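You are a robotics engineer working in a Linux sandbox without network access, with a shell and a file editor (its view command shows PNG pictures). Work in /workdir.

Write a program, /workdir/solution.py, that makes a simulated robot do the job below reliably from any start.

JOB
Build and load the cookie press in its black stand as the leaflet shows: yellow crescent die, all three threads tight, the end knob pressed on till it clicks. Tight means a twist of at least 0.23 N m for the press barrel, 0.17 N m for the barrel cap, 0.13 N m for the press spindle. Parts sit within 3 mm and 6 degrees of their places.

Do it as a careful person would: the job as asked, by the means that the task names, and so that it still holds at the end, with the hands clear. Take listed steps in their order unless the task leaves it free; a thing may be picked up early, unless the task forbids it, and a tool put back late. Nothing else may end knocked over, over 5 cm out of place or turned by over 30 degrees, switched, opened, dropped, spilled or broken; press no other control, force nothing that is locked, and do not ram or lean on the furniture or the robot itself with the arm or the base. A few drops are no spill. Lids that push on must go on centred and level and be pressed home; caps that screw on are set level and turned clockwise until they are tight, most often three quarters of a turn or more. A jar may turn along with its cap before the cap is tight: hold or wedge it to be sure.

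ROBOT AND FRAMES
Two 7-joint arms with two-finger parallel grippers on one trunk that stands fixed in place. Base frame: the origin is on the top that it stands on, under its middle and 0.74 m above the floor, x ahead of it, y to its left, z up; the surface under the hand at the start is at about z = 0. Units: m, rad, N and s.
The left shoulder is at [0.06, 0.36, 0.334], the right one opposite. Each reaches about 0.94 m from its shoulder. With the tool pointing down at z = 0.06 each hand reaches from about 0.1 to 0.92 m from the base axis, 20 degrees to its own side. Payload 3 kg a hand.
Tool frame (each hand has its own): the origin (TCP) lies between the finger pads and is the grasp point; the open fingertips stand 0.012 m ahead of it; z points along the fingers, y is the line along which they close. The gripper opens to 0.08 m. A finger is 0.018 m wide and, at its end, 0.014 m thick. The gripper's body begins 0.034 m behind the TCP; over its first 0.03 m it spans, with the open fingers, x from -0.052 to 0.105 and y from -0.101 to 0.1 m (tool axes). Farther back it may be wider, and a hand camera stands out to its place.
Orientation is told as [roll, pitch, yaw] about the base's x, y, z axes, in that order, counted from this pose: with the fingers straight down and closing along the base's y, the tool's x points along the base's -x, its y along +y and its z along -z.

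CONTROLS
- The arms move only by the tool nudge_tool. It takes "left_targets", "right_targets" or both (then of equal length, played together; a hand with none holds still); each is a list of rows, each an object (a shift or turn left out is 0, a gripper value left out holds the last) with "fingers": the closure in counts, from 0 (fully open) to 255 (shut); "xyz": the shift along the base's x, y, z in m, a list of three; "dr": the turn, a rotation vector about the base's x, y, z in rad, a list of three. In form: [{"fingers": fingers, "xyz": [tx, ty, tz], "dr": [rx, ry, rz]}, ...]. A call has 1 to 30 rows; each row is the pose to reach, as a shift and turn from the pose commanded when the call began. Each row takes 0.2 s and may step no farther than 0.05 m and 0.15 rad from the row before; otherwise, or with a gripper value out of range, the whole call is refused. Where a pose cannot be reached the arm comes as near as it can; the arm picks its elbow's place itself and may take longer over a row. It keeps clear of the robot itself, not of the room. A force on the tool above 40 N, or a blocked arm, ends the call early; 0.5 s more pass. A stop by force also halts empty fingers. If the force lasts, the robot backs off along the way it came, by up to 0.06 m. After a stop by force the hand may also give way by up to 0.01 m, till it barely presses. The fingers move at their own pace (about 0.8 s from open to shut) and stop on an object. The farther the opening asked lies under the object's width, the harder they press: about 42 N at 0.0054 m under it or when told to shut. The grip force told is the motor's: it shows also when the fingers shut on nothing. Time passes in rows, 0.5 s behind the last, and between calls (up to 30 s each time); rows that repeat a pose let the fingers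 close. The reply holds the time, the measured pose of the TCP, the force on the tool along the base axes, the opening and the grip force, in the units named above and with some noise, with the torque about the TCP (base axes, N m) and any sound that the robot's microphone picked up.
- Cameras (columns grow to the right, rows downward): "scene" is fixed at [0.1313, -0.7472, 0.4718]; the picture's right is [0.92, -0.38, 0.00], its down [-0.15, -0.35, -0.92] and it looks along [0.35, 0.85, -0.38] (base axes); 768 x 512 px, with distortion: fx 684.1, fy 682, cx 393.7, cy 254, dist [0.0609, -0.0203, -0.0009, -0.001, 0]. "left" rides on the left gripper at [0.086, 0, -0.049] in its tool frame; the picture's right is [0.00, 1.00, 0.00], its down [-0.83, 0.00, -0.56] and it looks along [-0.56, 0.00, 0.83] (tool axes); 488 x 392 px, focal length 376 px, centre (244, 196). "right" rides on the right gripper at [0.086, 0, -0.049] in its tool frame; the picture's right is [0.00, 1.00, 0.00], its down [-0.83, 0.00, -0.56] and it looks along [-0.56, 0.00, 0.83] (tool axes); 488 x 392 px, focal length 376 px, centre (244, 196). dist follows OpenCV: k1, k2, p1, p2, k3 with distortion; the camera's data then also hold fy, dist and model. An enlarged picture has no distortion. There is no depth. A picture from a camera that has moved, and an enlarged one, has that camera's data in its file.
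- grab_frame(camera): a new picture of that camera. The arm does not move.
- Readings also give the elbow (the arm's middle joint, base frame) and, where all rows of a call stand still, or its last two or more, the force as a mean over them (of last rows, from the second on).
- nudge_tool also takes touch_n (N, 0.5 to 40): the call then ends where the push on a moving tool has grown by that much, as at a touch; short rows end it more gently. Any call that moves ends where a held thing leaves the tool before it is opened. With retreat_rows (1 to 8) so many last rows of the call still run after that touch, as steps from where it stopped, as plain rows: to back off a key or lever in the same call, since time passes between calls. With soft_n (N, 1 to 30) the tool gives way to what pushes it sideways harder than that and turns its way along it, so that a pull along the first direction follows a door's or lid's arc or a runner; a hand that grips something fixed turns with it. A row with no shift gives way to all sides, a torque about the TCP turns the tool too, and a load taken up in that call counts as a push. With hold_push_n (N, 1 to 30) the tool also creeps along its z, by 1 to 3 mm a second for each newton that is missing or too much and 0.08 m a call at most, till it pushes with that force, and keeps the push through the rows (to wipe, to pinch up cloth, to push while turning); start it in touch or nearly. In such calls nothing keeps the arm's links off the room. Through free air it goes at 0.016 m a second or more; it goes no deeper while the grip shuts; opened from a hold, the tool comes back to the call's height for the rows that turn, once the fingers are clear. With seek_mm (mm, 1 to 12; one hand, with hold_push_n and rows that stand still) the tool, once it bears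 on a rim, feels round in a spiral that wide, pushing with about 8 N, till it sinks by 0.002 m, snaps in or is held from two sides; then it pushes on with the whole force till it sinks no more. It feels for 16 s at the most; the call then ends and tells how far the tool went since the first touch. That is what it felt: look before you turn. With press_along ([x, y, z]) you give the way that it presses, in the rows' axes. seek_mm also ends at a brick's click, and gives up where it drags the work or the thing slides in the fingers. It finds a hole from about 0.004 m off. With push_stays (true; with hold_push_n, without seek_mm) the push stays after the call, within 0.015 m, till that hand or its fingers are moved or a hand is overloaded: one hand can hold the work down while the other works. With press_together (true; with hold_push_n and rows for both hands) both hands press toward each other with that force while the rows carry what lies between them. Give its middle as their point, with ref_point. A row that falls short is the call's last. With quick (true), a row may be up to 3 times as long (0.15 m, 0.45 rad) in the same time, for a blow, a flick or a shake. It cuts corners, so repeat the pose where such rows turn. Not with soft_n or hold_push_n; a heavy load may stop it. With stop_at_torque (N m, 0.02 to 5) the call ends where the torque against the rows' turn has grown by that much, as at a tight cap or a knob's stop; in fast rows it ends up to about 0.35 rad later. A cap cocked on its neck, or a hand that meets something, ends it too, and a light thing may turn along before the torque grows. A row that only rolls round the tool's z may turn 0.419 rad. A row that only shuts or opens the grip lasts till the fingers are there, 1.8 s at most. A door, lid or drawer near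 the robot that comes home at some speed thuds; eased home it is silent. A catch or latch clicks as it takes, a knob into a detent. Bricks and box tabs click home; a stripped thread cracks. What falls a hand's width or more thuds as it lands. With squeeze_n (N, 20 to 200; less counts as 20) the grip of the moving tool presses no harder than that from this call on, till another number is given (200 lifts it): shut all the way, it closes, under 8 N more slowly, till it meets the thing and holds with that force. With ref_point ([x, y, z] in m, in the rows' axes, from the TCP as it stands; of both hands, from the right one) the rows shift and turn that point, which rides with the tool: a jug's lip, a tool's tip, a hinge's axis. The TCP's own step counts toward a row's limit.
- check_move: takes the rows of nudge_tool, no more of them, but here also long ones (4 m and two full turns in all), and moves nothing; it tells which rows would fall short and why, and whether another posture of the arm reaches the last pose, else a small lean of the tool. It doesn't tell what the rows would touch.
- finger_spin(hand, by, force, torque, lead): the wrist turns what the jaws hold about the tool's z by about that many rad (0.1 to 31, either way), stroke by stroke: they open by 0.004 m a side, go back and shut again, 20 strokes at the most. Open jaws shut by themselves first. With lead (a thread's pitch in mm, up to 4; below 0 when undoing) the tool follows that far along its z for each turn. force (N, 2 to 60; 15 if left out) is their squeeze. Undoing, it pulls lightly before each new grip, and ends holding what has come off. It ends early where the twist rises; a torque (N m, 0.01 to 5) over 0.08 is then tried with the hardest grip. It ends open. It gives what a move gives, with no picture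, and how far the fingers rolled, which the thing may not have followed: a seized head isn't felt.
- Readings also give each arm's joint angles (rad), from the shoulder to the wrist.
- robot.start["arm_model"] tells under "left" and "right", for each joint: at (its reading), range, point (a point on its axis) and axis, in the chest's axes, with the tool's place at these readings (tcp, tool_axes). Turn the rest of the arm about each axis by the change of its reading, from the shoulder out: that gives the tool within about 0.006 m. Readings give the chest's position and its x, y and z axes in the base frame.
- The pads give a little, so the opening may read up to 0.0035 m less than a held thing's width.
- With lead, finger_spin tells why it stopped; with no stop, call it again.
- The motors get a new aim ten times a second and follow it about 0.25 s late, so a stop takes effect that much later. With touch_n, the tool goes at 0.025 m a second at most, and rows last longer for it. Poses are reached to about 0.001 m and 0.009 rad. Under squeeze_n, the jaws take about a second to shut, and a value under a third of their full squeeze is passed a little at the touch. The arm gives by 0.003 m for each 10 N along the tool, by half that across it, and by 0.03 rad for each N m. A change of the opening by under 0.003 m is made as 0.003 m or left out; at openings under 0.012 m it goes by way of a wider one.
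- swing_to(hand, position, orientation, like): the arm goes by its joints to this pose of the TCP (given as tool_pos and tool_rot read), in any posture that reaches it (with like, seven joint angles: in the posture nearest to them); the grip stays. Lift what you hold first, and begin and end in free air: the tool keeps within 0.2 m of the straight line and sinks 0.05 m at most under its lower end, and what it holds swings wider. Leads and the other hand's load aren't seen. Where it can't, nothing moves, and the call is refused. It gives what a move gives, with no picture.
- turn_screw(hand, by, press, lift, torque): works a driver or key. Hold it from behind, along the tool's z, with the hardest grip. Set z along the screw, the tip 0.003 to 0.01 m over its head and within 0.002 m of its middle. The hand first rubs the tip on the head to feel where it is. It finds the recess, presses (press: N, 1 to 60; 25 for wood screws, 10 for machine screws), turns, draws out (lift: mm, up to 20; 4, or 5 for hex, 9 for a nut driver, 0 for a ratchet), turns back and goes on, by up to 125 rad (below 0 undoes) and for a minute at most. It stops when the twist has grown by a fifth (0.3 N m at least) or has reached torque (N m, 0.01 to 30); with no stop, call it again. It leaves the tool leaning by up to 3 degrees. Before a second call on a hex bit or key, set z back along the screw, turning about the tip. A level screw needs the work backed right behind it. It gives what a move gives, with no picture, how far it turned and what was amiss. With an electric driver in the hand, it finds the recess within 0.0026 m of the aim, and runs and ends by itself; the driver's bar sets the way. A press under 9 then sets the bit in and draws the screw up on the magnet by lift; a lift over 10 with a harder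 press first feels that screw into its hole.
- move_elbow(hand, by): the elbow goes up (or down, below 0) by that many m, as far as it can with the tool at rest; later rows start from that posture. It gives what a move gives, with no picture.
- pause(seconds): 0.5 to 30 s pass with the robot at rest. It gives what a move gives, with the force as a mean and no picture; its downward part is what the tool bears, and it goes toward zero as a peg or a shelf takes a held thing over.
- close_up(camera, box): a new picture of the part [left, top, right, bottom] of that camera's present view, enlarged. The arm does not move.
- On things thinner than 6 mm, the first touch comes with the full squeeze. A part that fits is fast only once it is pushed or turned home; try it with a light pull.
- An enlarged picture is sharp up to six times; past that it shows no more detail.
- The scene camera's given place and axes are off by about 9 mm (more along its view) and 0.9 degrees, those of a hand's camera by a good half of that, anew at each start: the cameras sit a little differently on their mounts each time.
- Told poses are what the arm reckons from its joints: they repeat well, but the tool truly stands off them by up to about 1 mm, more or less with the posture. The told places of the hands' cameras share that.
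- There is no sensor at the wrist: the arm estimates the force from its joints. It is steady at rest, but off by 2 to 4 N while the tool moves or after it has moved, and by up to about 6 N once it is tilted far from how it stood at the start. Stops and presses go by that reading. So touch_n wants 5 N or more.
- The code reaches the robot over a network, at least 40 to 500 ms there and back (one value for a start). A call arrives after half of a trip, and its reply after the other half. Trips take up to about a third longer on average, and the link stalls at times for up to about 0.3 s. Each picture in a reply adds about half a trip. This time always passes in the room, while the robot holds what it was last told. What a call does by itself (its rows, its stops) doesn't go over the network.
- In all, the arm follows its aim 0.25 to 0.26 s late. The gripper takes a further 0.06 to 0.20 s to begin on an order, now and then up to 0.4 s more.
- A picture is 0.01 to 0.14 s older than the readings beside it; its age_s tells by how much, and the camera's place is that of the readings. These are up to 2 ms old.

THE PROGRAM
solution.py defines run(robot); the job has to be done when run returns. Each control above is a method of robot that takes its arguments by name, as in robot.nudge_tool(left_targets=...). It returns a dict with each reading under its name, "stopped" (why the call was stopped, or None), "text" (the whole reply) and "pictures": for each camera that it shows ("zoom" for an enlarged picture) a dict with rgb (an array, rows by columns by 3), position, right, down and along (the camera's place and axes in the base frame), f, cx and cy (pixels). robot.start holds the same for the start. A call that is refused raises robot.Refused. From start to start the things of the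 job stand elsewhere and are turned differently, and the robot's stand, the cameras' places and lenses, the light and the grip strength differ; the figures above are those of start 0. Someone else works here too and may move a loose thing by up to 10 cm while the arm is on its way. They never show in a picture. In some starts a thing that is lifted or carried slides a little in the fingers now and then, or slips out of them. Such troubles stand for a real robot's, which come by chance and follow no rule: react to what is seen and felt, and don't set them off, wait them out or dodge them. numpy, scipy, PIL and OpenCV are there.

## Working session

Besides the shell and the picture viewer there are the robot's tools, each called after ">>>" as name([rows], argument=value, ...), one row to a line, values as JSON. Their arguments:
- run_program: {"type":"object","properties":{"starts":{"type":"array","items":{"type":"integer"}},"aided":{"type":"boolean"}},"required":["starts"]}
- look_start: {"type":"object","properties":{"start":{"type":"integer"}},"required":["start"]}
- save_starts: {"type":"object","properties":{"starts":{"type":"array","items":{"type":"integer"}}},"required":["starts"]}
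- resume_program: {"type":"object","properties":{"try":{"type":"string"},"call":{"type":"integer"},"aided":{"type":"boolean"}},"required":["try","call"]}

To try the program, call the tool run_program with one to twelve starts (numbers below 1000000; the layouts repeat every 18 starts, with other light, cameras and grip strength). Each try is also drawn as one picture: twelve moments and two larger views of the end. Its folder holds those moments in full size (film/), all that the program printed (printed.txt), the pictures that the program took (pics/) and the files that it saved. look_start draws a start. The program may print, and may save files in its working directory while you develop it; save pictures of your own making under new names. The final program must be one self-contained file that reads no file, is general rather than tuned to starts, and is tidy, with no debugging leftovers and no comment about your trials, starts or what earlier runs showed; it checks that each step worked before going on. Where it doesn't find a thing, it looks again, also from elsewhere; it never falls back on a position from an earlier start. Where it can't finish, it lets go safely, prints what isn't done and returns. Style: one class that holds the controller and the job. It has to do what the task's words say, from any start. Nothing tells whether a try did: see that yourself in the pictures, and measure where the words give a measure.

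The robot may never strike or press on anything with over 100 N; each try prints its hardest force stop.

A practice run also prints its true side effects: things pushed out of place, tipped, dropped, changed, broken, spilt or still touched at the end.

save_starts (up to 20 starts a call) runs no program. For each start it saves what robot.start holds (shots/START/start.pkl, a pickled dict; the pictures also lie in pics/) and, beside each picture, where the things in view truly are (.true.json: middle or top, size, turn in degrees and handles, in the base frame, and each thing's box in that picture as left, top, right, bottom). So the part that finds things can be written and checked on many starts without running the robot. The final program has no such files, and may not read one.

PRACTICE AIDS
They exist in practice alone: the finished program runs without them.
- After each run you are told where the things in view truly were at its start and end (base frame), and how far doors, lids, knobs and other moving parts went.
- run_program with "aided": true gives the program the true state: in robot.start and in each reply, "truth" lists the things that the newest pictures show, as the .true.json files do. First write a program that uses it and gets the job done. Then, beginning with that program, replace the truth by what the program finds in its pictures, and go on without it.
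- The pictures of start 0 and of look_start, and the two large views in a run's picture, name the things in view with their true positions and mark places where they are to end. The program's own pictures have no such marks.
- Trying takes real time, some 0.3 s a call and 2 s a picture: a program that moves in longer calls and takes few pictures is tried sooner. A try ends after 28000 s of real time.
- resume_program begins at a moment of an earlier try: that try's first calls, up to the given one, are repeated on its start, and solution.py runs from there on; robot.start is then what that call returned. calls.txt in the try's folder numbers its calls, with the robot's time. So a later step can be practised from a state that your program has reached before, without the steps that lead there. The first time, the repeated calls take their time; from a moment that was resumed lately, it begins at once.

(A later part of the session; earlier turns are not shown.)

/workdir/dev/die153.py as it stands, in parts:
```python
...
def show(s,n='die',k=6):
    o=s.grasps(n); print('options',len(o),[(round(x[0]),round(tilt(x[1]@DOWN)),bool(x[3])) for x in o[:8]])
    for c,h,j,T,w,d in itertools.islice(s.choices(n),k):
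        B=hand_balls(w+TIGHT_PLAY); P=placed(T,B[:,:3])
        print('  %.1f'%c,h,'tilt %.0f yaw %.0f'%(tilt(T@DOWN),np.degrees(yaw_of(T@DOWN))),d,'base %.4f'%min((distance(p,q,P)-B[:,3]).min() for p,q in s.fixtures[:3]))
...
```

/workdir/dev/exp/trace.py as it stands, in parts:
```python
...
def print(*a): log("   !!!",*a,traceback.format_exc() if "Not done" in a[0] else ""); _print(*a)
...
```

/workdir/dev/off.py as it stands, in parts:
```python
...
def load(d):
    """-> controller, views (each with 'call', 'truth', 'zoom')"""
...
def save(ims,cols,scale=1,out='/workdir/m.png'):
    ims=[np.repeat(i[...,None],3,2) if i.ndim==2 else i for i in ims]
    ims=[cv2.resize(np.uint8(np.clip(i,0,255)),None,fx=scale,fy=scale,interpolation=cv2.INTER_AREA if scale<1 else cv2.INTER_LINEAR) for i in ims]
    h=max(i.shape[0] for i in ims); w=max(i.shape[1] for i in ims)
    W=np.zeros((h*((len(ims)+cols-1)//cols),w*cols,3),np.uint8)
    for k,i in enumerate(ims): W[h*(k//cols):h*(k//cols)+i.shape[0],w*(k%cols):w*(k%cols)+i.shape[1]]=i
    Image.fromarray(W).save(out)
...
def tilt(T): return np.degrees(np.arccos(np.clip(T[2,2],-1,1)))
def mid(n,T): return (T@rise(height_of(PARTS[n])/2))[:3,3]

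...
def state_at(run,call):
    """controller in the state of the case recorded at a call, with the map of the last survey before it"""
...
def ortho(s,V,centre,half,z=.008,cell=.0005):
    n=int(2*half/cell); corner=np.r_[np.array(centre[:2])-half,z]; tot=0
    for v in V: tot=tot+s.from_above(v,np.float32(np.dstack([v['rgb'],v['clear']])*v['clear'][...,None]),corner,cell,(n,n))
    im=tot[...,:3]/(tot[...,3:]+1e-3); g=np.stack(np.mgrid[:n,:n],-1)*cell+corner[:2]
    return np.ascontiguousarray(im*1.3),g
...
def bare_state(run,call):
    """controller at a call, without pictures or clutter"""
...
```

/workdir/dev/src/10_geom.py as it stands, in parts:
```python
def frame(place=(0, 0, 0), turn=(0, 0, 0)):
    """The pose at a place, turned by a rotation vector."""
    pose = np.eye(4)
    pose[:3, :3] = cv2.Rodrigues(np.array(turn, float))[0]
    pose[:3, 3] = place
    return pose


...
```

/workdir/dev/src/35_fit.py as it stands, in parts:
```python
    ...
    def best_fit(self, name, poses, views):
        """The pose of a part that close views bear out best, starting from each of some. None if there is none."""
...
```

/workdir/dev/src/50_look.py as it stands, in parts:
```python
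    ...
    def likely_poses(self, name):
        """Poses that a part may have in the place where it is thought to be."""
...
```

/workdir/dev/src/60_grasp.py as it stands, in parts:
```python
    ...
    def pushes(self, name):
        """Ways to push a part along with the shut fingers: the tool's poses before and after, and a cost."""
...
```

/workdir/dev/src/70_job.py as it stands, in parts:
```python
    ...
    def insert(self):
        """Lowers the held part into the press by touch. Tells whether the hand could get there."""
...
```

```bash
cd /workdir && cat dev/src/20_motion.py dev/die153.py dev/off.py
```

```text
class CookiePress:
    """The controller of both arms, and the job."""

    def __init__(self, robot):
        self.robot = robot
        self.now = robot.start
        self.chest = np.array(robot.start['chest position'])
        self.arm = {hand: {key: np.array(value, float) for key, value in model.items()}
                    for hand, model in robot.start['arm_model'].items()}
        for arm in self.arm.values():
            arm['range'][5, 0] = .25  # folded farther, the hand would come too near the forearm
        self.offsets = {hand: np.zeros(7) for hand in SIDE}  # how far the joints truly stand off their readings
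        self.mount = {hand: np.eye(4) for hand in SIDE}  # corrections of the cameras' told poses on the hands
        self.fixtures = [(TRUNK, np.eye(4))] + [(ARM_BASE, frame((*arm['point'][0, :2], 0)))
                                                for arm in self.arm.values()]
        self.wall = max(.54, *(self.tool(hand)[0, 3] for hand in SIDE)) + .07  # no hand goes farther ahead
        self.white = None  # each camera's colour cast
        self.stand = None
        self.leaflets = []  # the poses of their feet
        self.background = None  # what the table's first map shows besides the parts
        self.clutter = None  # for each cell of the map and each height, how far off the nearest clutter is
        self.spots = []  # free, level places
        self.where = {}  # the pose of each part that stands somewhere
        self.done = []  # the parts that are home
        self.held = None  # the hand that holds a part, the part's name and its pose in the tool
        self.width = None  # that of the held part between the fingers
        self.fastened = False  # whether the part in work was felt to tighten or heard to click
        self.tried = []  # the tool's poses as it took, pushed or put down that part
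        self.refused = []  # the hands and postures that the robot would not swing to while at that part
        self.trail = {hand: [] for hand in SIDE}  # the postures from which each arm has swung
        self.misses = 0  # how many grasps in a row ran into something
        self.surveys = 0  # how often the table has been looked over

    # Readings and plain moves

    def call(self, control, **arguments):
        self.now = getattr(self.robot, control)(**arguments)
        return self.now

    def joints(self, hand):
        return np.array(self.now[hand + '_joint angles'])

    def tool(self, hand):
        turn = Rotation.from_euler('xyz', self.now[hand + '_tool_rot']).as_rotvec()
        return self.correction(hand, self.joints(hand)[None])[0] @ frame(self.now[hand + '_tool_pos'], turn) @ DOWN

    def glide(self, hand, goal, step=.015, **options):
        """Moves the tool straight to a pose. Returns why it was stopped, if it was."""
        start = self.tool(hand)
        shift, turn = goal[:3, 3] - start[:3, 3], turn_between(start, goal)
        count = int(np.clip(max(np.linalg.norm(shift) / step, np.linalg.norm(turn) / .1) + 1, 1, 30))
        rows = [{'xyz': list(shift * part), 'dr': list(turn * part)}
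                for part in np.arange(1, count + 1) / count]
        return self.call('nudge_tool', **{hand + '_targets': rows}, **options)['stopped']

    def settle(self, hand, goal):
        """Moves the tool through free air to a pose, and takes up what it falls short by."""
        for _ in range(3):
            stopped = self.glide(hand, goal, touch_n=12)
            tool = self.tool(hand)
            miss = max(np.linalg.norm((goal - tool)[:3, 3]), .08 * np.linalg.norm(turn_between(tool, goal)))
            if stopped or miss < .0008:
                break
        if stopped or miss > .003:
            raise RuntimeError(f'the {hand} hand did not get to its place: {stopped or "it fell short"}')

    def open_to(self, hand, opening, **options):
        counts = int(round(255 * (1 - np.clip(opening / FULL_OPENING, 0, 1))))
        self.call('nudge_tool', **{hand + '_targets': [{'fingers': counts}] * 3}, **options)

    # Kinematics and free space

    def forward(self, hand, joints):
        """The tool's poses, and the points and axes of the joints, for rows of joint angles."""
        arm = self.arm[hand]
        link = np.tile(frame(self.chest), (len(joints), 1, 1))
        points, axes = [], []
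        for angles, point, axis in zip((joints + self.offsets[hand] - arm['at']).T, arm['point'], arm['axis']):
            points.append(placed(link, point[None])[:, 0])
            axes.append(link[:, :3, :3] @ axis)
            link[:, :3, :3] = link[:, :3, :3] @ Rotation.from_rotvec(np.outer(angles, axis)).as_matrix()
            link[:, :3, 3] = points[-1] - link[:, :3, :3] @ point
        tool = frame(arm['tcp'], Rotation.from_matrix(arm['tool_axes'].T).as_rotvec())
        return link @ tool, np.stack(points, 1), np.stack(axes, 1)

    def reckoned(self, hand, joints):
        """The tool's poses as the arm itself reckons them from rows of joint angles."""
        return self.forward(hand, joints - self.offsets[hand])[0]

    def correction(self, hand, joints):
        """What takes the poses that an arm tells to the true ones."""
        return self.forward(hand, joints)[0] @ np.linalg.inv(self.reckoned(hand, joints))

    def inverse(self, hand, goals, joints, ease=.3):
        """Joint angles for tool poses, from first guesses, and a cost: inf where out of reach.

        With some ease, the elbow gives way to keep the joints off their stops.
        """
        (low, high), first = self.arm[hand]['range'].T, joints
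        for left in range(40, -1, -1):
            tools, points, axes = self.forward(hand, joints)
            miss = np.c_[goals[:, :3, 3] - tools[:, :3, 3], .3 * turn_between(tools, goals)]
            rates = np.concatenate([np.cross(axes, tools[:, None, :3, 3] - points), .3 * axes], 2)
            grade = rates.swapaxes(1, 2) @ rates
            outward = (2 * joints - low - high) / (high - low)
            drift = -ease * (outward ** 7 + (joints - first) * [0, 0, .3, 0, 0, 0, 0]) * (left > 8)
            wanted = miss - np.einsum('nji,nj->ni', rates, drift)
            step = drift + (rates @ np.linalg.solve(grade + 3e-4 * np.eye(6), wanted[..., None]))[..., 0]
            step /= np.maximum(1, np.abs(step).max(1, keepdims=True) / .4)
            joints = np.clip(joints + step, low + .04, high - .04)
        slack = np.minimum(joints - low, high - joints)
        stiffest = np.sqrt(np.abs(np.linalg.eigvalsh(grade)[:, 0]))
        cost = (np.maximum(0, 1 - slack / .45).sum(1) * 3 + np.maximum(0, 1 - stiffest / .07) * 6
                + .4 * np.abs(joints[:, 2]) + .3 * np.abs(joints[:, 4]))
        return joints, np.where(np.linalg.norm(miss, axis=1) < .001, cost, np.inf)

    def gap(self, points, without=()):
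        """How far points are from the nearest thing, leaving out the parts named."""
        bodies = self.fixtures + [(PARTS[name]['solid'], pose) for name, pose in self.where.items()
                                  if name not in without]
        gaps = [distance(prisms, pose, points) for prisms, pose in bodies]
        gaps += [points[..., 2], self.wall - points[..., 0]]
        if self.clutter is None:  # nothing is known of the table yet, so keep well above it
            gaps.append(points[..., 2] - np.clip(points[..., 0] - .26, .13, .28))
        else:
            cells = np.clip(np.int32((points - GRID_CORNER)[..., :2] / CELL + .5), 0, np.array(GRID) - 1)
            gaps.append(joint_distance(self.clutter[cells[..., 0], cells[..., 1]], points[..., 2:] - TOPS).min(-1))
        return np.min(gaps, axis=0)

    def balls(self, hand):
        """The balls that cover a hand as it is now, with what it holds."""
        balls = hand_balls(self.now[hand + '_opening'])
        if self.held and self.held[0] == hand:
            balls = np.r_[balls, part_balls(*self.held[1:])]
        return balls

    def hand_gap(self, tools, balls, without=()):
        return (self.gap(placed(tools, balls[:, :3]), without) - balls[:, 3]).min(-1)

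    def arm_balls(self, hand, joints):
        """The middles of the balls that cover an arm, for rows of joint angles."""
        tools, points, axes = self.forward(hand, joints)
        shoulder, elbow, wrist = points[:, 1:2], points[:, 3:4], points[:, 4:5]
        return np.concatenate([shoulder + np.array([[-.07], [0], [.07]]) * axes[:, 1:2], (shoulder + elbow) / 2,
                               elbow + np.array([[0], [.2], [.4], [.55], [.75], [1]]) * (wrist - elbow),
                               wrist + .07 * axes[:, 5:6], placed(tools, np.array([[0, 0, -.215], [0, 0, -.07]]))], 1)

    def arm_gap(self, hand, joints, parked=True):
        """How much room the forearm and wrist have from the nearest thing, and the arm from the other arm."""
        other, = set(SIDE) - {hand}
        ours, radii = self.arm_balls(hand, joints)[:, 4:], ARM_RADII[4:]
        theirs = self.arm_balls(other, (PARKED if parked else self.joints(other))[None])
        apart = np.linalg.norm(ours[:, :, None] - theirs, axis=-1) - radii[:, None] - ARM_RADII
        return np.minimum((self.gap(ours) - radii)[:, :-1].min(1), apart.min((1, 2)))

    def postures(self, hand, goals):
        """The best free posture for each tool pose, and its cost: inf where there is none."""
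        goals, now, arm = np.array(goals), self.joints(hand), self.arm[hand]
        guesses = [now] + [[-.7 * elbow, .8, elbow, 2, -.8 * elbow, 1, roll]
                           for elbow in (-1.3, -.4, .4, 1.3) for roll in (-2.4, .8)]
        count, seeds = len(guesses), np.tile(guesses, (len(goals), 1, 1))
        wrists = placed(goals, np.array([[0, 0, -.2]]))[:, 0] - arm['point'][0]
        seeds[:, 1:, 0] += (np.arctan2(wrists[:, 1], wrists[:, 0]) * arm['axis'][0, 2])[:, None]
        joints, cost = self.inverse(hand, np.repeat(goals, count, 0), seeds.reshape(-1, 7))
        cost += np.abs(joints - now) @ [.4, .4, .3, .3, .3, .3, .15]
        room = self.arm_gap(hand, joints)
        cost += np.where(room < .01, np.inf, 150 * np.maximum(.03 - room, 0))
        balls = self.arm_balls(hand, joints)
        folded = np.linalg.norm(balls[:, 9:10] - balls[:, :4], axis=2).min(1)  # from the wrist to its own shoulder
        cost += 200 * np.maximum(.215 - folded, 0)
        for _, posture in filter(lambda refusal: refusal[0] == hand, self.refused):
            cost += 4 * (np.abs(joints - posture)[:, :4].max(1) < .3)
        best = cost.reshape(-1, count).argmin(1) + count * np.arange(len(goals))
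        return joints[best], cost[best]

    def waypoints(self, hand, ends):
        """Postures that may lie on a way between two others: near those, high over the table, or passed lately."""
        tools = self.forward(hand, ends)[0]
        shifts = [(0, 0, .04), (0, 0, .09), (0, 0, .16), (0, 0, .26), (-.07, 0, .06), (.07, 0, .16)]
        near, strain = self.inverse(hand, np.concatenate([frame(shift) @ tools for shift in shifts]),
                                    np.tile(ends, (len(shifts), 1)), ease=0)
        high, cost = self.postures(hand, [frame((.33, y * SIDE[hand], .38)) @ spin(yaw) @ DOWN
                                          for y in (-.15, .05, .3) for yaw in (-1, 1)])
        return [*near[np.isfinite(strain)], *high[np.isfinite(cost)], *self.trail[hand][-8:]]

    def route(self, hand, goal):
        """Postures between which the joints can go straight, from now to a goal; None if blocked."""
        def room(path):
            """The room to spare in each posture, and where over the table the hand's balls are."""
            poses = self.forward(hand, path)[0]
            return (np.minimum(self.hand_gap(poses, balls) - .012, self.arm_gap(hand, path, parked=False)),
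                    placed(poses, balls[::7, :3])[..., :2])

        def free(start, end):
            spare, places = room(np.linspace(start, end, int(np.abs(end - start).max() / .025) + 4))
            away = np.linalg.norm(places[:, None] - at_ends, axis=-1).max(-1)
            as_tight = room_at_ends - .001 + .3 * np.maximum(away - .05, 0)  # only near an end that is tight itself
            return (spare >= np.minimum(as_tight.min(1), 0)).all()

        ends, balls = np.array([self.joints(hand), goal]), self.balls(hand)
        nodes, (room_at_ends, at_ends) = np.array([*ends, *self.waypoints(hand, ends)]), room(ends)
        apart = np.linalg.norm(nodes[:, None] - nodes, axis=2) + .5 * (1 - np.eye(len(nodes)))
        ways, unreached = [(0, 0, [0])], set(range(len(nodes)))
        while ways:
            _, length, way = heapq.heappop(ways)
            if way[-1] in unreached and (way == [0] or free(*nodes[way[-2:]])):
                if way[-1] == 1:
                    return nodes[way[1:]]
                unreached.remove(way[-1])
                for node in unreached:
                    farther = length + apart[way[-1], node]
                    heapq.heappush(ways, (farther + apart[node, 1], farther, way + [node]))
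        return None

    def swing(self, hand, joints):
        """Goes straight in the joints to a posture, in as many hops as keep the tool near a line."""
        path = np.linspace(self.joints(hand), joints, 11)
        tools = self.reckoned(hand, path)
        places = tools[:, :3, 3]
        strays = np.linalg.norm(places - np.linspace(places[0], places[-1], 11), axis=1).max()
        if strays > .15 or min(places[0, 2], places[-1, 2]) - places[:, 2].min() > .03:
            self.swing(hand, path[5])
            return self.swing(hand, joints)
        angles = Rotation.from_matrix((tools[-1] @ DOWN)[:3, :3]).as_euler('xyz')
        stopped = self.call('swing_to', hand=hand, position=list(places[-1]), orientation=list(angles),
                            like=list(joints))['stopped']
        self.trail[hand].append(path[0])
        if stopped:
            raise RuntimeError(f'the {hand} arm was stopped on its way: {stopped}')

    def travel(self, hand, joints):
        """Takes an arm through free air to a posture. Tells whether there was a way."""
        way = self.route(hand, joints)
        if way is None:
            return False
        try:
            for posture in way:
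                self.swing(hand, posture)
        except self.robot.Refused:
            self.refused.append((hand, joints))
            return False
        return True

    def withdraw(self, hand):
        """Takes a hand 6 cm back along its fingers, or with a load straight up; the other way if that is blocked."""
        tool, balls = self.tool(hand), hand_balls(self.now[hand + '_opening'])
        ways = [[tool @ rise(-far), rise(far) @ tool] for far in (.015, .03, .06)]
        room = self.hand_gap(np.array(ways), balls).min(0) - min(self.hand_gap(tool, balls), 0)
        way = int(bool(self.held))
        if room[way] < -.001:
            way = np.argmax(room)
        if room[way] > -.003 and 'left the tool' in (self.glide(hand, ways[-1][way], step=.008) or ''):
            self.glide(hand, ways[-1][way], step=.008)  # with a light grip, that may be a false alarm
< truncated lines 256-261 >
... aside')

    def reach(self, goals, extra=0, hands=tuple(SIDE), again=True):
        """Takes a hand to the cheapest tool pose that it can get to. Returns the hand and the pose's index, or None."""
        choices, refusals = [], len(self.refused)
        for hand in hands:
            free = np.flatnonzero(self.hand_gap(np.array(goals), self.balls(hand)) > .006)
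            if len(free):
                joints, cost = self.postures(hand, np.array(goals)[free])
                choices += zip(cost + np.broadcast_to(extra, len(goals))[free], itertools.repeat(hand), free, joints)
        for cost, hand, index, joints in sorted(choices, key=lambda choice: choice[0])[:8]:
            if np.isfinite(cost):
                self.park(*set(SIDE) - {hand})
                if self.travel(hand, joints):
                    return hand, index
        if again and len(self.refused) > refusals:  # the robot may mind where that arm stands now
            self.withdraw(self.refused[-1][0])
            return self.reach(goals, extra, hands, again=False)
        return None
import sys; sys.path.insert(0,'/workdir/dev')
from off import *
def plain_views(s,run,a,b):
    out=[]
    for f in sorted(glob.glob('/workdir/runs/%s/pics/*.png'%run)):
        n,h=f.split('/')[-1][:-4].split('_')
        if a<=int(n)<=b and h in SIDE:
            j=json.load(open(f[:-3]+'json')); C=np.eye(4); C[:3,:3]=np.c_[j['right'],j['down'],j['along']]
            T=C@np.linalg.inv(EYE); T[:3,3]=j['position']-T[:3,:3]@LENS
            r=Fake(); r.start=s.robot.start; t=CookiePress(r); t.tool=lambda h:T
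            r.grab_frame=lambda camera:{'pictures':{h:dict(j,rgb=np.array(Image.open(f).convert('RGB')))}}
            out.append(t.picture(h))
    return out
def state(a,b):
    f='/tmp/s153_%d.pkl'%a; s=bare_state('036_start117',183)
    if not os.path.exists(f):
        s.offsets={h:np.zeros(7) for h in SIDE}; V=plain_views(s,'040_start153',a,b); A=plain_views(s,'040_start153',1,300)
        s.fit_arms(A,s.stand[:3,3]); [s.aim(h,V) for h in SIDE]; s.balance(V); s.map_table(V)
        pickle.dump((s.where,s.clutter,s.spots),open(f,'wb')); s=bare_state('036_start117',183)
    s.where,s.clutter,s.spots=pickle.load(open(f,'rb'))
    s.fixtures[:3]=CookiePress(s.robot).fixtures
    return s
def show(s,n='die',k=6):
    o=s.grasps(n); print('options',len(o),[(round(x[0]),round(tilt(x[1]@DOWN)),bool(x[3])) for x in o[:8]])
    for c,h,j,T,w,d in itertools.islice(s.choices(n),k):
        B=hand_balls(w+TIGHT_PLAY); P=placed(T,B[:,:3])
        print('  %.1f'%c,h,'tilt %.0f yaw %.0f'%(tilt(T@DOWN),np.degrees(yaw_of(T@DOWN))),d,'base %.4f'%min((distance(p,q,P)-B[:,3]).min() for p,q in s.fixtures[:3]))
if __name__=='__main__':
    s=state(145,171); print({n:mid(n,p).round(3).tolist() for n,p in s.where.items() if n in('die','dough','barrel')})
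    s.where['die']=frame((.201,.321,.0157)); show(s); print('in the way',s.in_the_way('die'))
    del s.where['barrel']; show(s); print('in the way',s.in_the_way('die'))
    P=s.pushes('die'); print('pushes',len(P),[((e-b)[:2,3].round(3).tolist(),round(c,1)) for b,e,c in P[:5]])
    del s.where['dough']; show(s)
    s=state(275,300); print({n:mid(n,p).round(3).tolist() for n,p in s.where.items() if n in('die','dough','barrel')})
    s.where['die']=frame((.18,.298,.0157)); del s.where['dough']; show(s,k=12)
    P=s.pushes('die'); print('pushes',len(P),[((e-b)[:2,3].round(3).tolist(),round(c,1)) for b,e,c in P[:5]])
"""offline access to recorded runs"""
import sys,glob,pickle,json,os,numpy as np,cv2
from PIL import Image
sys.path.insert(0,'/workdir/dev')
from truth import truth
def code(*extra):
    src=''.join(open(f).read() for f in sorted(glob.glob('/workdir/dev/src/*.py'))+list(extra))
    open('/tmp/sol_%d.py'%os.getpid(),'w').write(src)
    ns={'__name__':'sol'}; exec(compile(src,'/tmp/sol_%d.py'%os.getpid(),'exec'),ns); return ns
globals().update({k:v for k,v in code().items() if not k.startswith('__')})
def replies(d):
    f=open(d+'/replies.pkl','rb'); out=[]
    while True:
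        try: out.append(pickle.load(f))
        except EOFError: break
    return out
class Refused(Exception): pass
class Fake:
    Refused=Refused
def load(d):
    """-> controller, views (each with 'call', 'truth', 'zoom')"""
    R=replies(d); r=Fake(); r.start=R[0][2]; s=CookiePress(r); views=[]
    files=iter(sorted(f for f in glob.glob(d+'/pics/*.png') if '/000_' not in f))
    for i,(n,k,rep) in enumerate(R[1:]):
        if isinstance(rep,str): continue
        if n in('grab_frame','close_up'):
            f=next(files); c=k['camera']; key=c if n=='grab_frame' else 'zoom'
            if c=='scene': continue
            shot=dict(rep['pictures'][key],rgb=np.array(Image.open(f).convert('RGB')))
            r.grab_frame=lambda camera:{'pictures':{c:shot}}
            v=s.picture(c); v.update(call=i+1,file=f,zoom=n=='close_up',truth={t['name']:t for t in rep.get('truth',[])},now=s.now); views.append(v)
        elif 'left_tool_pos' in rep: s.now=rep
    return s,views
def save(ims,cols,scale=1,out='/workdir/m.png'):
    ims=[np.repeat(i[...,None],3,2) if i.ndim==2 else i for i in ims]
    ims=[cv2.resize(np.uint8(np.clip(i,0,255)),None,fx=scale,fy=scale,interpolation=cv2.INTER_AREA if scale<1 else cv2.INTER_LINEAR) for i in ims]
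    h=max(i.shape[0] for i in ims); w=max(i.shape[1] for i in ims)
    W=np.zeros((h*((len(ims)+cols-1)//cols),w*cols,3),np.uint8)
    for k,i in enumerate(ims): W[h*(k//cols):h*(k//cols)+i.shape[0],w*(k%cols):w*(k%cols)+i.shape[1]]=i
    Image.fromarray(W).save(out)
np.set_printoptions(precision=4,suppress=True,linewidth=160)
class Replay:
    """plays a recorded run back to the same program"""
    Refused=Refused
    def __init__(s,d,stop=None):
        s.R=replies(d); s.start=s.R[0][2]; s.i=0; s.stop=stop
        s.files=iter(sorted(f for f in glob.glob(os.path.abspath(d)+'/pics/*.png') if '/000_' not in f))
    def __getattr__(s,n):
        def f(**k):
            s.i+=1
            if s.i>=len(s.R) or (s.stop and s.i>s.stop): raise SystemExit('end of record')
            m,kk,rep=s.R[s.i]
            if m!=n: raise SystemExit(f'diverged at {s.i}: {n} for {m}')
            if isinstance(rep,str): raise Refused(rep)
            for p in rep.get('pictures',{}).values(): p['rgb']=np.array(Image.open(next(s.files)).convert('RGB'))
            return rep
        return f
def program(d):
    """namespace of a run's own solution.py, and a replaying robot"""
    d=os.path.abspath(d); os.chdir('/tmp'); ns={'__name__':'sol'}; exec(compile(open(d+'/solution.py').read(),d+'/solution.py','exec'),ns); return ns,Replay(d)
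def calibrated(d):
    s,V=load(d); S=V[:12]; st=s.find_stand(S); named={int(l.split('VIEW ')[1].split(' (')[0].split()[-1])-1:' '.join(l.split('VIEW ')[1].split(' (')[0].split()[:-1]) for l in open(d+'/log.txt') if l.startswith('VIEW')}
    for v in V: v['name']=named.get(v['call'])
    for h in SIDE:
        s.stand=s.fit_mount(h,[v for v in V if v['hand']==h and not v['name']],st)
    s.S=S; s.V=V; s.truth=truth(int(d.split('start')[1])%18)
    for v in V:
        for n,t in v['truth'].items(): s.truth.setdefault(n,t)
    return s
NAMES={'nose ring':'ring','crescent die':'die','press barrel':'barrel','dough log':'dough','press piston':'piston','barrel cap':'cap','press spindle':'spindle','cross handle':'handle','end knob':'knob'}
FULL={v:k for k,v in NAMES.items()}
def overlay(s,v,shape,pose,crop=None,col=(0,255,255),size=380):
    p,_=visible_edges(shape,(v['camera'][:3,3]-pose[:3,3])@pose[:3,:3],.002); uv=s.project(v,placed(pose,p))
    c=(uv.min(0)+uv.max(0))/2; w=max((uv.max(0)-uv.min(0)).max()*1.25,20); k=size/w
    M=np.float32([[k,0,size/2-k*c[0]],[0,k,size/2-k*c[1]]]); im=cv2.warpAffine(v['rgb'],M,(size,size),flags=cv2.INTER_CUBIC)
    im=np.uint8(255*(im/255)**.75)
    for u in uv@M[:,:2].T+M[:,2]: cv2.circle(im,(int(u[0]*8),int(u[1]*8)),9,col,-1,cv2.LINE_AA,3)
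    return im
def brute(s,n,V,t):
    """pose from truth centre/tilt by trying azimuths"""
    sh=PARTS[n]; best=[]
    for az in (np.arange(0,6.28,.4) if 2<t['tilt']<178 else [0]):
        for y in ([np.radians(t['yaw'])]):
            T=frame(t['centre'],np.radians(t['tilt'])*np.array([np.cos(az),np.sin(az),0]))@spin(y)@rise(-height_of(sh)/2)
            best.append(s.fit(sh,T,V,(.004,.003,.002,.0012,.0008,.0006)))
    return max(best,key=lambda b:b[1])
def tilt(T): return np.degrees(np.arccos(np.clip(T[2,2],-1,1)))
def mid(n,T): return (T@rise(height_of(PARTS[n])/2))[:3,3]

def cached(n):
    """calibrated controller of a recorded survey, with leaflets"""
    f='/tmp/cal_%s.pkl'%n
    if not os.path.exists(f):
        s=calibrated(sorted(glob.glob('/workdir/runs/01[67]_start%s'%n))[-1]); s.leaflets=s.find_leaflets(s.S)
        pickle.dump({k:v for k,v in s.__dict__.items() if k in('mount','stand','leaflets','S','V','truth','now')}|{'start':s.robot.start},open(f,'wb'))
    d=pickle.load(open(f,'rb')); r=Fake(); r.start=d.pop('start'); s=CookiePress(r); s.__dict__.update(d); return s
ALL=[0,1,3,5,7,10,11,15,16]
def cases(run,kind=None,name=None):
    d='/workdir/runs/'+run; files=sorted(f for f in glob.glob(d+'/pics/*.png') if '/000_' not in f); f=open(d+'/cases.pkl','rb')
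    R=replies(d); start=now=R[0][2]; nows=[]
    for n,k,r in R:
        if isinstance(r,str): continue
        if n in('grab_frame','close_up'): nows.append(now)
        elif 'left_tool_pos' in r: now=r
    while True:
        try: c=pickle.load(f)
        except EOFError: return
        if kind and c['kind']!=kind or name and c['name']!=name: continue
        r=Fake(); r.start=start; s=CookiePress(r); s.__dict__.update(c['state']); V=[]
        for v in c['views']:
            T=v['told']; shot=dict(position=T[:3,3],right=T[:3,0],down=T[:3,1],along=T[:3,2],f=v['lens'][0,0],cx=v['lens'][0,2]+.5,cy=v['lens'][1,2]+.5,rgb=np.array(Image.open(files[v['index']]).convert('RGB')))
            h=v['hand']; r.grab_frame=lambda camera:{'pictures':{h:shot}}
            s.now=nows[v['index']]
            V.append(dict(s.picture(h),tool=s.tool(h),opening=s.now[h+'_opening'],now=s.now))
        c.update(views=V,s=s,run=run); yield c
def views_between(run,a,b,s=None):
    """views (survey and zoom) of a run's calls a..b"""
    d='/workdir/runs/'+run; R=replies(d); r=Fake(); r.start=R[0][2]; t=CookiePress(r); out=[]
    if s: t.mount,t.offsets=s.mount,s.offsets
    files=iter(sorted(f for f in glob.glob(d+'/pics/*.png') if '/000_' not in f))
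    for i,(n,k,rep) in enumerate(R[1:b+1],1):
        if isinstance(rep,str): continue
        if n in('grab_frame','close_up'):
            f=next(files); c=k['camera']; key=c if n=='grab_frame' else 'zoom'
            if i<a: continue
            shot=dict(rep['pictures'][key],rgb=np.array(Image.open(f).convert('RGB')))
            r.grab_frame=lambda camera:{'pictures':{c:shot}}
            v=t.picture(c); v.update(call=i,zoom=n=='close_up'); out.append(v)
        elif 'left_tool_pos' in rep: t.now=rep
    return out
def state_at(run,call):
    """controller in the state of the case recorded at a call, with the map of the last survey before it"""
    c=[c for c in cases(run) if c['call']==call][0]; s=c['s']; R=replies('/workdir/runs/'+run)
    last=max(i for i in range(call) if R[i][0]=='grab_frame'); first=last
    while any(R[i][0]=='grab_frame' for i in range(max(first-6,0),first)): first-=1
    s.wall=max(f[0,3] for f in s.leaflets)+.19
    s.S=[v for v in views_between(run,first,last,s) if not v['zoom']]; where=dict(s.where)
    s.map_table(s.S); s.found=s.where; s.where=where
    s.now=[r[2] for r in R[:call+1] if not isinstance(r[2],str) and 'left_tool_pos' in r[2]][-1]
    return s,c
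def ortho(s,V,centre,half,z=.008,cell=.0005):
    n=int(2*half/cell); corner=np.r_[np.array(centre[:2])-half,z]; tot=0
    for v in V: tot=tot+s.from_above(v,np.float32(np.dstack([v['rgb'],v['clear']])*v['clear'][...,None]),corner,cell,(n,n))
    im=tot[...,:3]/(tot[...,3:]+1e-3); g=np.stack(np.mgrid[:n,:n],-1)*cell+corner[:2]
    return np.ascontiguousarray(im*1.3),g
class Mock:
    """kinematic stand-in: moves perfectly, takes no pictures"""
    Refused=Refused
    def __init__(m,s): m.s=s; m.start=s.robot.start; m.log=[]; s.robot=m; s.picture=lambda h,*a:{'hand':h,'tool':s.tool(h)}
    def _set(m,h,q):
        T=m.s.reckoned(h,np.array([q]))[0]
        return dict(m.s.now,**{h+'_joint angles':list(q),h+'_tool_pos':list(T[:3,3]),h+'_tool_rot':list(Rotation.from_matrix((T@DOWN)[:3,:3]).as_euler('xyz')),'stopped':None})
    def swing_to(m,hand,position,orientation,like): m.log.append((hand,position)); return m._set(hand,like)
    def nudge_tool(m,**k):
        h='left' if 'left_targets' in k else 'right'; r=k[h+'_targets'][-1]; T=m.s.tool(h); G=frame(T[:3,3]+r.get('xyz',0))@frame(turn=r.get('dr',(0,0,0)))@frame(-T[:3,3])@T
        now=m._set(h,m.s.inverse(h,G[None],m.s.joints(h)[None],ease=0)[0][0])
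        if 'fingers' in r: now[h+'_opening']=.08*(1-r['fingers']/255)
        return now
    def pause(m,**k): return m.s.now
def pose_of(n,t,az=0):
    return frame(t['centre'],np.radians(t['tilt'])*np.array([np.cos(az),np.sin(az),0]))@rise(-height_of(PARTS[n])/2)
def show_approach(s,n):
    t0=time.time(); s.pic=s.picture; m=Mock(s); o=s.grasps(n); r=s.approach(n)
    if not r: print(n,'options',len(o),'none','%.0fs'%(time.time()-t0)); return
    g=np.linalg.inv(r[1])@s.where[n]; c=[x[0] for x in o if np.allclose(x[1],r[1]) and bool(x[3])==r[3]][0]
    print(n,'options',len(o),'best %.1f chosen %.1f'%(o[0][0],c),r[0],'tool',r[1][:3,3],'tilt %.0f slant %.0f'%(tilt(r[1]@DOWN),tilt(DOWN@g)),'direct',r[3],'gap %.4f'%s.hand_gap(r[1],hand_balls(r[2]+PLAY),[n]),'%.0fs'%(time.time()-t0),flush=True); return r
import time
def bare_state(run,call):
    """controller at a call, without pictures or clutter"""
    d='/workdir/runs/'+run; R=replies(d); f=open(d+'/cases.pkl','rb'); st=None
    while True:
        try: c=pickle.load(f)
        except EOFError: break
        if c['call']<=call: st=c['state']
    r=Fake(); r.start=R[0][2]; s=CookiePress(r); s.__dict__.update(st); s.clutter=np.full((*GRID,len(TOPS)),.4,np.float32)
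    s.wall=max(f[0,3] for f in s.leaflets)+.19
    s.now=[r[2] for r in R[:call+1] if not isinstance(r[2],str) and 'left_tool_pos' in r[2]][-1]; return s
def found_overlay(s,v,shape,pose,size=330,reach=.0008):
    p,n,off,d=s.edge_matches(v,shape,pose,reach); f=d*np.exp(-(off/reach*2)**2); uv=s.project(v,p)
    c=(uv.min(0)+uv.max(0))/2; w=max((uv.max(0)-uv.min(0)).max()*1.25,20); k=size/w
    M=np.float32([[k,0,size/2-k*c[0]],[0,k,size/2-k*c[1]]]); im=cv2.warpAffine(v['rgb'],M,(size,size),flags=cv2.INTER_CUBIC)
    im=np.uint8(255*(im/255)**.75)
    for u,g in zip(uv@M[:,:2].T+M[:,2],f): cv2.circle(im,(int(u[0]*8),int(u[1]*8)),9,(int(255*(1-g)),int(255*g),int(255*(1-g))),-1,cv2.LINE_AA,3)
    cv2.putText(im,'%.2f'%f.mean(),(4,16),0,.55,(255,255,0),1); return im
```

```bash
cd /workdir && time python dev/die153.py 2>&1 | tail -50; sed -n 1,205p dev/src/10_geom.py | grep -n "def hand_balls" -A32
```

```text
{'dough': [0.264, 0.305, 0.033], 'die': [0.203, 0.32, 0.017], 'barrel': [0.297, 0.382, 0.034]}
options 12 [(3, 10, True), (18, 10, False), (30, 10, True), (34, 10, True), (37, 10, True), (44, 10, False), (48, 10, False), (52, 10, False)]
  5.0 right tilt 10 yaw 135 True base 0.0018
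  19.5 right tilt 10 yaw 135 False base 0.0018
  31.3 right tilt 10 yaw 150 True base -0.0013
  35.2 right tilt 10 yaw 135 True base 0.0015
  38.7 right tilt 10 yaw 150 True base -0.0017
  45.8 right tilt 10 yaw 150 False base -0.0013
in the way None
options 29 [(2, 10, True), (3, 10, True), (4, 20, True), (11, 20, True), (17, 10, False), (18, 10, False), (18, 20, False), (19, 20, True)]
  3.8 right tilt 10 yaw 135 True base 0.0015
  4.7 right tilt 10 yaw 135 True base 0.0018
  5.9 right tilt 20 yaw 135 True base 0.0129
  12.5 right tilt 20 yaw 135 True base 0.0136
  18.3 right tilt 10 yaw 135 False base 0.0015
  19.2 right tilt 10 yaw 135 False base 0.0018
in the way None
pushes 3 [([-0.028, -0.028], np.float64(-27.9)), ([-0.028, -0.028], np.float64(-26.7)), ([-0.028, -0.028], np.float64(-25.7))]
options 52 [(2, 10, True), (3, 10, True), (3, 20, True), (4, 20, True), (4, 20, True), (5, 20, True), (5, 20, True), (17, 10, False)]
  3.8 right tilt 10 yaw 135 True base 0.0015
  4.7 right tilt 10 yaw 135 True base 0.0018
  5.1 right tilt 20 yaw 135 True base 0.0129
  5.9 right tilt 20 yaw 120 True base 0.0001
  6.0 right tilt 20 yaw 180 True base 0.0123
  6.0 right tilt 20 yaw 135 True base 0.0136
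{'dough': [0.247, 0.29, 0.034], 'die': [0.182, 0.297, 0.019], 'barrel': [0.169, 0.023, 0.027]}
options 14 [(4, 20, True), (5, 20, True), (17, 20, False), (18, 20, False), (25, 20, True), (39, 20, False), (56, 20, True), (58, 20, True)]
  5.7 right tilt 20 yaw 135 True base 0.0005
  6.6 right tilt 20 yaw 135 True base 0.0013
  19.5 right tilt 20 yaw 135 False base 0.0005
  20.5 right tilt 20 yaw 135 False base 0.0013
  27.7 right tilt 20 yaw 120 True base 0.0028
  41.6 right tilt 20 yaw 120 False base 0.0028
  58.0 right tilt 20 yaw 150 True base -0.0002
  59.8 right tilt 20 yaw 150 True base 0.0006
  71.2 right tilt 20 yaw 120 True base 0.0021
  71.8 right tilt 20 yaw 150 False base -0.0002
  73.6 right tilt 20 yaw 150 False base 0.0006
  85.0 right tilt 30 yaw 120 False base 0.0128
pushes 0 []
63:def hand_balls(opening):
64-    """Balls (x, y, z, radius) in the tool frame that cover the hand and its camera."""
65-    fingers = np.pad(finger_corners(opening).reshape(-1, 3), ((0, 0), (0, 1)))
66-    palm = [(x, y, -.042, .011) for x in (-.014, .014) for y in np.linspace(-.095, .095, 9)]
67-    body = [(0, y, z, .03) for y in np.linspace(-.078, .078, 5) for z in (-.064, -.085)]
68-    rest = [(-.04, 0, -.064, .025), (.05, 0, -.078, .018), (.085, 0, -.067, .029),
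69-            (0, 0, -.145, .068), (0, 0, -.207, .065)]
70-    return np.concatenate([fingers, palm, body, rest])
71-
72-
73-def tones(rgb):
74-    """A picture's brightness, red over green and green over blue, as logarithms."""
75-    return cv2.GaussianBlur(np.log(np.float32(rgb) + 8), (0, 0), .8) @ np.float32([[0, 1, 0], [1, -1, 0], [0, 1, -1]]).T
76-
77-
78-def view_pose(target, away, lean, yaw):
79-    """The tool pose whose camera looks at a target from so far away, leaning off the vertical."""
80-    tool = spin(yaw) @ pitch(LENS_LEAN - lean) @ DOWN
81-    sight = np.array([np.sin(lean) * np.cos(yaw), np.sin(lean) * np.sin(yaw), -np.cos(lean)])
82-    return frame(target - away * sight - tool[:3, :3] @ LENS) @ tool
83-
84-
85-def prism_edges(prism, eye, spacing):
86-    """Points along the edges of a prism, and their directions. A round one has its outline from an eye."""
87-    bottom, top, across, sides = prism
88-    if sides == 4:
89-        corners = np.array([(1, 1), (-1, 1), (-1, -1), (1, -1)]) * across
90-    else:
91-        count = sides or int(2 * np.pi * across / spacing) + 4
92-        angles = (np.arange(count) + .5) * 2 * np.pi / count
93-        corners = np.c_[np.cos(angles), np.sin(angles)] * across / np.cos(np.pi / count)
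94-    uprights = corners
95-    if not sides:
real	0m10.100s
user	0m10.085s
sys	0m0.172s
```

```bash
cd /workdir && cat dev/exp/upto_die.py dev/lg.sh dev/build.sh; ls runs | tail -50 | tr '\n' ' '; grep -l "robot's body" runs/*/printed.txt runs/*/log.txt 2>/dev/null | tr '\n' ' '
```

```text
_mp=CookiePress.mount_part
def _mp2(s,n):
    if n=='barrel': raise LookupError('enough')
    return _mp(s,n)
CookiePress.mount_part=_mp2
_gl=CookiePress.glide
def _gl2(s,h,goal,step=.015,**k):
    before=s.now[h+'_wrist_force']; t=s.now['clock']; r=_gl(s,h,goal,step,**k)
    if k.get('touch_n')==7: log('     final',h,'goal',_p(goal),'at',_p(s.tool(h)),'dt %.1f'%(s.now['clock']-t),before,s.now[h+'_wrist_force'],s.now[h+'_ft_torque'],s.now[h+'_joint angles'],_txt(s.now)[:260])
    return r
CookiePress.glide=_gl2
def _noshove(s,n): raise LookupError('would shove')
CookiePress.shove=_noshove
# lg.sh RUN PATTERN_FROM [LINES]: part of a log
grep -v "no way" /workdir/runs/$1/log.txt | awk "/$2/{f=1} f" | cut -c1-${4:-185} | head -${3:-40}
cd /workdir; cat dev/src/*.py $@ > solution.py; python3 -c "import ast;ast.parse(open('solution.py').read())"
036_start109 036_start112 036_start113 036_start114 036_start115 036_start116 036_start117 036_start121 036_start124 036_start125 036_start129 037_start112 037_start113 037_start118 037_start119 037_start120 037_start122 037_start123 037_start126 037_start127 037_start128 037_start131 037_start139 038_start140 038_start141 038_start142 038_start143 038_start144 038_start145 038_start146 038_start147 038_start148 038_start149 038_start150 038_start151 039_start149 040_start152 040_start153 040_start154 040_start155 040_start156 040_start157 040_start164 040_start166 040_start170 040_start172 040_start174 040_start175 041_start153 041_start171 runs/004_start2/printed.txt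 runs/005_start3/printed.txt runs/013_start3/log.txt runs/026_start13/log.txt runs/026_start14/log.txt 
```

```bash
cd /workdir && cat > /tmp/a.py <<'E'
import sys; sys.path.insert(0,'/workdir/dev')
from die153 import *
s,c=state_at('041_start171',106)
print({n:(mid(n,p).round(3).tolist(),round(tilt(p))) for n,p in s.where.items()}, s.stand[:3,3])
print(s.where['die'][:3,2])
ims=[v['rgb'] for v in c['views']][:4]
im,g=ortho(s,s.S,(.22,.33),.12)
save(ims[:3]+[im],2,1)
pickle.dump({k:v for k,v in s.__dict__.items() if k not in('robot','S')},open('/tmp/s171.pkl','wb'))
show(s); P=s.pushes('die'); print('pushes',len(P),sorted({tuple((e-b)[:2,3].round(3).tolist()) for b,e,c in P}))
for n in('dough','barrel'): del s.where[n]
show(s); P=s.pushes('die'); print('pushes',len(P),sorted({tuple((e-b)[:2,3].round(3).tolist()) for b,e,c in P}))
E
python /tmp/a.py; grep -n "fixtures" dev/src/*.py
```

```text
{'cap': ([0.344, -0.052, 0.022], 0), 'die': ([0.201, 0.321, 0.017], 2), 'dough': ([0.262, 0.306, 0.032], 0), 'handle': ([0.222, -0.084, 0.014], 1), 'piston': ([0.22, -0.261, 0.027], 1), 'barrel': ([0.274, 0.38, 0.034], 93), 'spindle': ([0.284, -0.252, 0.061], 1), 'knob': ([0.268, -0.188, 0.015], 1), 'ring': ([0.28, 0.08, 0.016], 1)} [0.2796 0.0803 0.    ]
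[0.0267 0.0016 0.9996]
options 0 []
pushes 0 []
options 31 [(2, 11, True), (3, 11, True), (3, 11, True), (4, 21, True), (5, 21, True), (5, 21, True), (10, 21, True), (17, 11, False)]
  4.0 right tilt 11 yaw 138 True base 0.0026
  4.8 right tilt 11 yaw 138 True base 0.0030
  5.6 right tilt 21 yaw -161 True base 0.0162
  5.9 right tilt 21 yaw 123 True base 0.0066
  5.9 right tilt 11 yaw -161 True base 0.0050
  6.7 right tilt 21 yaw 123 True base 0.0075
pushes 7 [(-0.037, -0.015), (-0.028, -0.028), (-0.015, 0.037)]
dev/src/20_motion.py:16:        self.fixtures = [(TRUNK, np.eye(4))] + [(ARM_BASE, frame((*arm['point'][0, :2], 0)))
dev/src/20_motion.py:121:        bodies = self.fixtures + [(PARTS[name]['solid'], pose) for name, pose in self.where.items()
dev/src/50_look.py:50:        self.fixtures.append((STAND, self.stand))
dev/src/50_look.py:53:        self.fixtures += [(LEAFLET, foot @ pitch(LEAFLET_LEAN) @ frame((.086, 0, 0))) for foot in self.leaflets]
dev/src/50_look.py:60:            self.fixtures.append((HOLDER, frame((*spindle[:2, 3], BOARD))))
```

View /workdir/m.png

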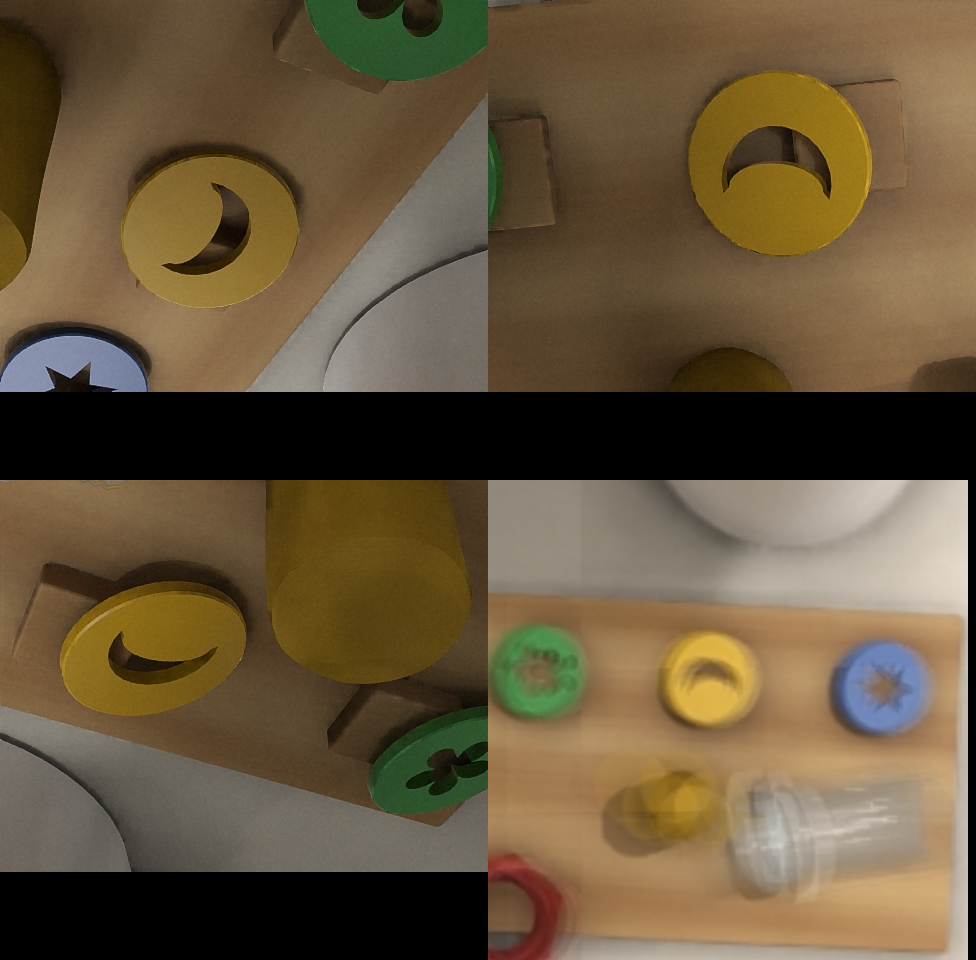

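```bash
cd /workdir && cat > /tmp/a.py <<'E'
import sys; sys.path.insert(0,'/workdir/dev')
from die153 import *
s,c=state_at('041_start171',106)
print(c.keys(), c['kind'], c['name'])
for k in c:
    if k not in('views','s','state'): print(k,c[k])
E
python /tmp/a.py; bash dev/lg.sh 041_start171 "study die" 30 170; cat dev/src/50_look.py | sed -n 62,110p
```

```text
dict_keys(['kind', 'name', 'call', 'truth', 'views', 'state', 's', 'run']) study die
kind study
name die
call 106
truth {'name': 'crescent die', 'centre': [0.196, 0.337, 0.017], 'size': [0.044, 0.044, 0.004], 'yaw': -90.0, 'tilt': 18, 'foot_top_z': [0.007, 0.026]}
run 041_start171
 106  219 study die mid [0.1956 0.3372 0.0165] t17.7 y-31.1 true [0.196, 0.337, 0.017] t18 y-90.0 share 0.78 (4s)
 106  219 approach none 
   !!! Not done: die, barrel, dough, piston, cap, spindle, handle, knob (would shove) Traceback (most recent call last):
  File "solution.py", line 1587, in run
    self.mount_part(name)
    ~~~~~~~~~~~~~~~^^^^^^
  File "solution.py", line 1694, in _mp2
    return _mp(s,n)
  File "solution.py", line 1575, in mount_part
    if name in self.where and self.advance(name):
                              ~~~~~~~~~~~~^^^^^^
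  File "solution.py", line 1560, in advance
    self.carry(name, to_press=True)
    ~~~~~~~~~~^^^^^^^^^^^^^^^^^^^^^
  File "solution.py", line 1542, in carry
    self.shove(name)
    ~~~~~~~~~~^^^^^^
  File "solution.py", line 1702, in _noshove
    def _noshove(s,n): raise LookupError('would shove')
                       ^^^^^^^^^^^^^^^^^^^^^^^^^^^^^^^^
LookupError: would shove

    def on_press(self, name, pose=None):
        middle = middle_of(name, self.where[name] if pose is None else pose)
        return np.hypot(*(middle - self.stand[:3, 3])[:2]) < .03

    def likely_poses(self, name):
        """Poses that a part may have in the place where it is thought to be."""
        shape, pose = PARTS[name], self.where[name]
        place, rests = middle_of(name, pose)[:2], [rest for rest, _ in templates(name)]
        rests = rests[::1 + (len(rests) > 60)]
        poses = [pose, reversed_pose(name, pose)]
        poses += [frame((*place, max(underside_of(name, pose), BOARD / 2))) @ rest for rest in rests]
        if self.on_press(name):
            poses += [frame((*place, height)) @ rest for rest in rests if tilt_of(rest) < .1
                      for height in np.linspace(shape['seat'], shape['entry'], 4)]
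        return poses

    def study(self, name):
        """Looks closely where a part is thought to be and notes its pose. Tells whether it is there."""
        size = 2 * np.abs(corners_of(PARTS[name]['solid']) - (0, 0, height_of(PARTS[name]) / 2)).max() + .05
        middle, on_press = middle_of(name, self.where[name]), self.on_press(name)
        views = self.look_round(middle, size, 2 if on_press else 3, .55, (.24, .36),
                                without=[name, *self.done] if on_press else [name])
        for _ in range(2):  # where it isn't quite in its place, the first fit may mistake how it lies
            pose = self.best_fit(name, self.likely_poses(name), views) if len(views) > 1 else None
            expected = middle_of(name, self.where.pop(name))
            if pose is None:
                return False
            self.where[name] = pose
            if np.linalg.norm((middle_of(name, pose) - expected)[:2]) < .002:
                break
        if tilt_of(pose) < .08 and not self.on_press(name):  # it stands on level ground
            self.where[name] = frame(middle_of(name, pose)) @ spin(yaw_of(pose)) @ rise(-height_of(PARTS[name]) / 2)
        return True

    def find(self, name):
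        """Makes sure where a part is: where it was last, else anywhere on the table, else on the press."""
        for moved in (True, False, True, False):
            if name in self.where and self.study(name):
                return True
            views, wrong = self.survey(), []
            while len(wrong) < 3:
                self.map_table(views, name, wrong, moved)
                if name not in self.where:
                    break
                wrong.append(middle_of(name, self.where[name]))
                if self.study(name):
                    return True
            self.where[name] = self.seats(name)[0]
        return False
```

```bash
cd /workdir && cat >> dev/die153.py <<'E'
def state171():
    f='/tmp/s171b.pkl'; s=bare_state('041_start171',106)
    if not os.path.exists(f):
        t,c=state_at('041_start171',106)
        pose=t.best_fit('die',t.likely_poses('die'),c['views'])
        pickle.dump((dict(t.where,die=pose),t.clutter,t.spots),open(f,'wb'))
    s.where,s.clutter,s.spots=pickle.load(open(f,'rb'))
    for n,p in(('dough',(.261,.326)),('barrel',(.265,.42))): s.where[n]=frame((*(p-mid(n,s.where[n])[:2]),0))@s.where[n]
    return s
def dirs(s,n='die'):
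    P=s.pushes(n); d={}
    for b,e,c in P: d.setdefault(tuple((e-b)[:2,3].round(3).tolist()),round(float(c),1))
    print('pushes',len(P),d)
E
cat > /tmp/a.py <<'E'
import sys; sys.path.insert(0,'/workdir/dev')
from die153 import *
s=state171(); print(s.where['die'][:3,2:].T)
show(s); dirs(s)
for n in('dough','barrel'): del s.where[n]
show(s); dirs(s)
s.clutter[:]=.4
show(s); dirs(s)
E
python /tmp/a.py
```

```text
[[ 0.0183 -0.3011  0.9534]
 [ 0.1957  0.3379  0.0146]]
options 0 []
pushes 0 {}
options 0 []
pushes 4 {(-0.028, -0.028): -22.1}
options 79 [(4, 18, True), (5, 23, True), (5, 35, True), (5, 32, True), (5, 36, True), (6, 18, True), (8, 26, True), (10, 35, True)]
  5.7 right tilt 23 yaw -156 True base 0.0131
  5.9 right tilt 18 yaw -159 True base 0.0011
  8.0 right tilt 18 yaw -159 True base 0.0008
  9.2 right tilt 32 yaw 161 True base 0.0111
  10.1 right tilt 26 yaw -170 True base 0.0119
  10.1 right tilt 35 yaw 145 True base 0.0120
pushes 80 {(0.015, 0.037): -29.7, (0.0, -0.04): -29.7, (0.0, 0.04): -29.6, (-0.015, -0.037): -29.1, (0.015, -0.037): -27.7, (-0.015, 0.037): -27.7, (0.028, 0.028): -26.5, (-0.028, -0.028): -26.3}
```

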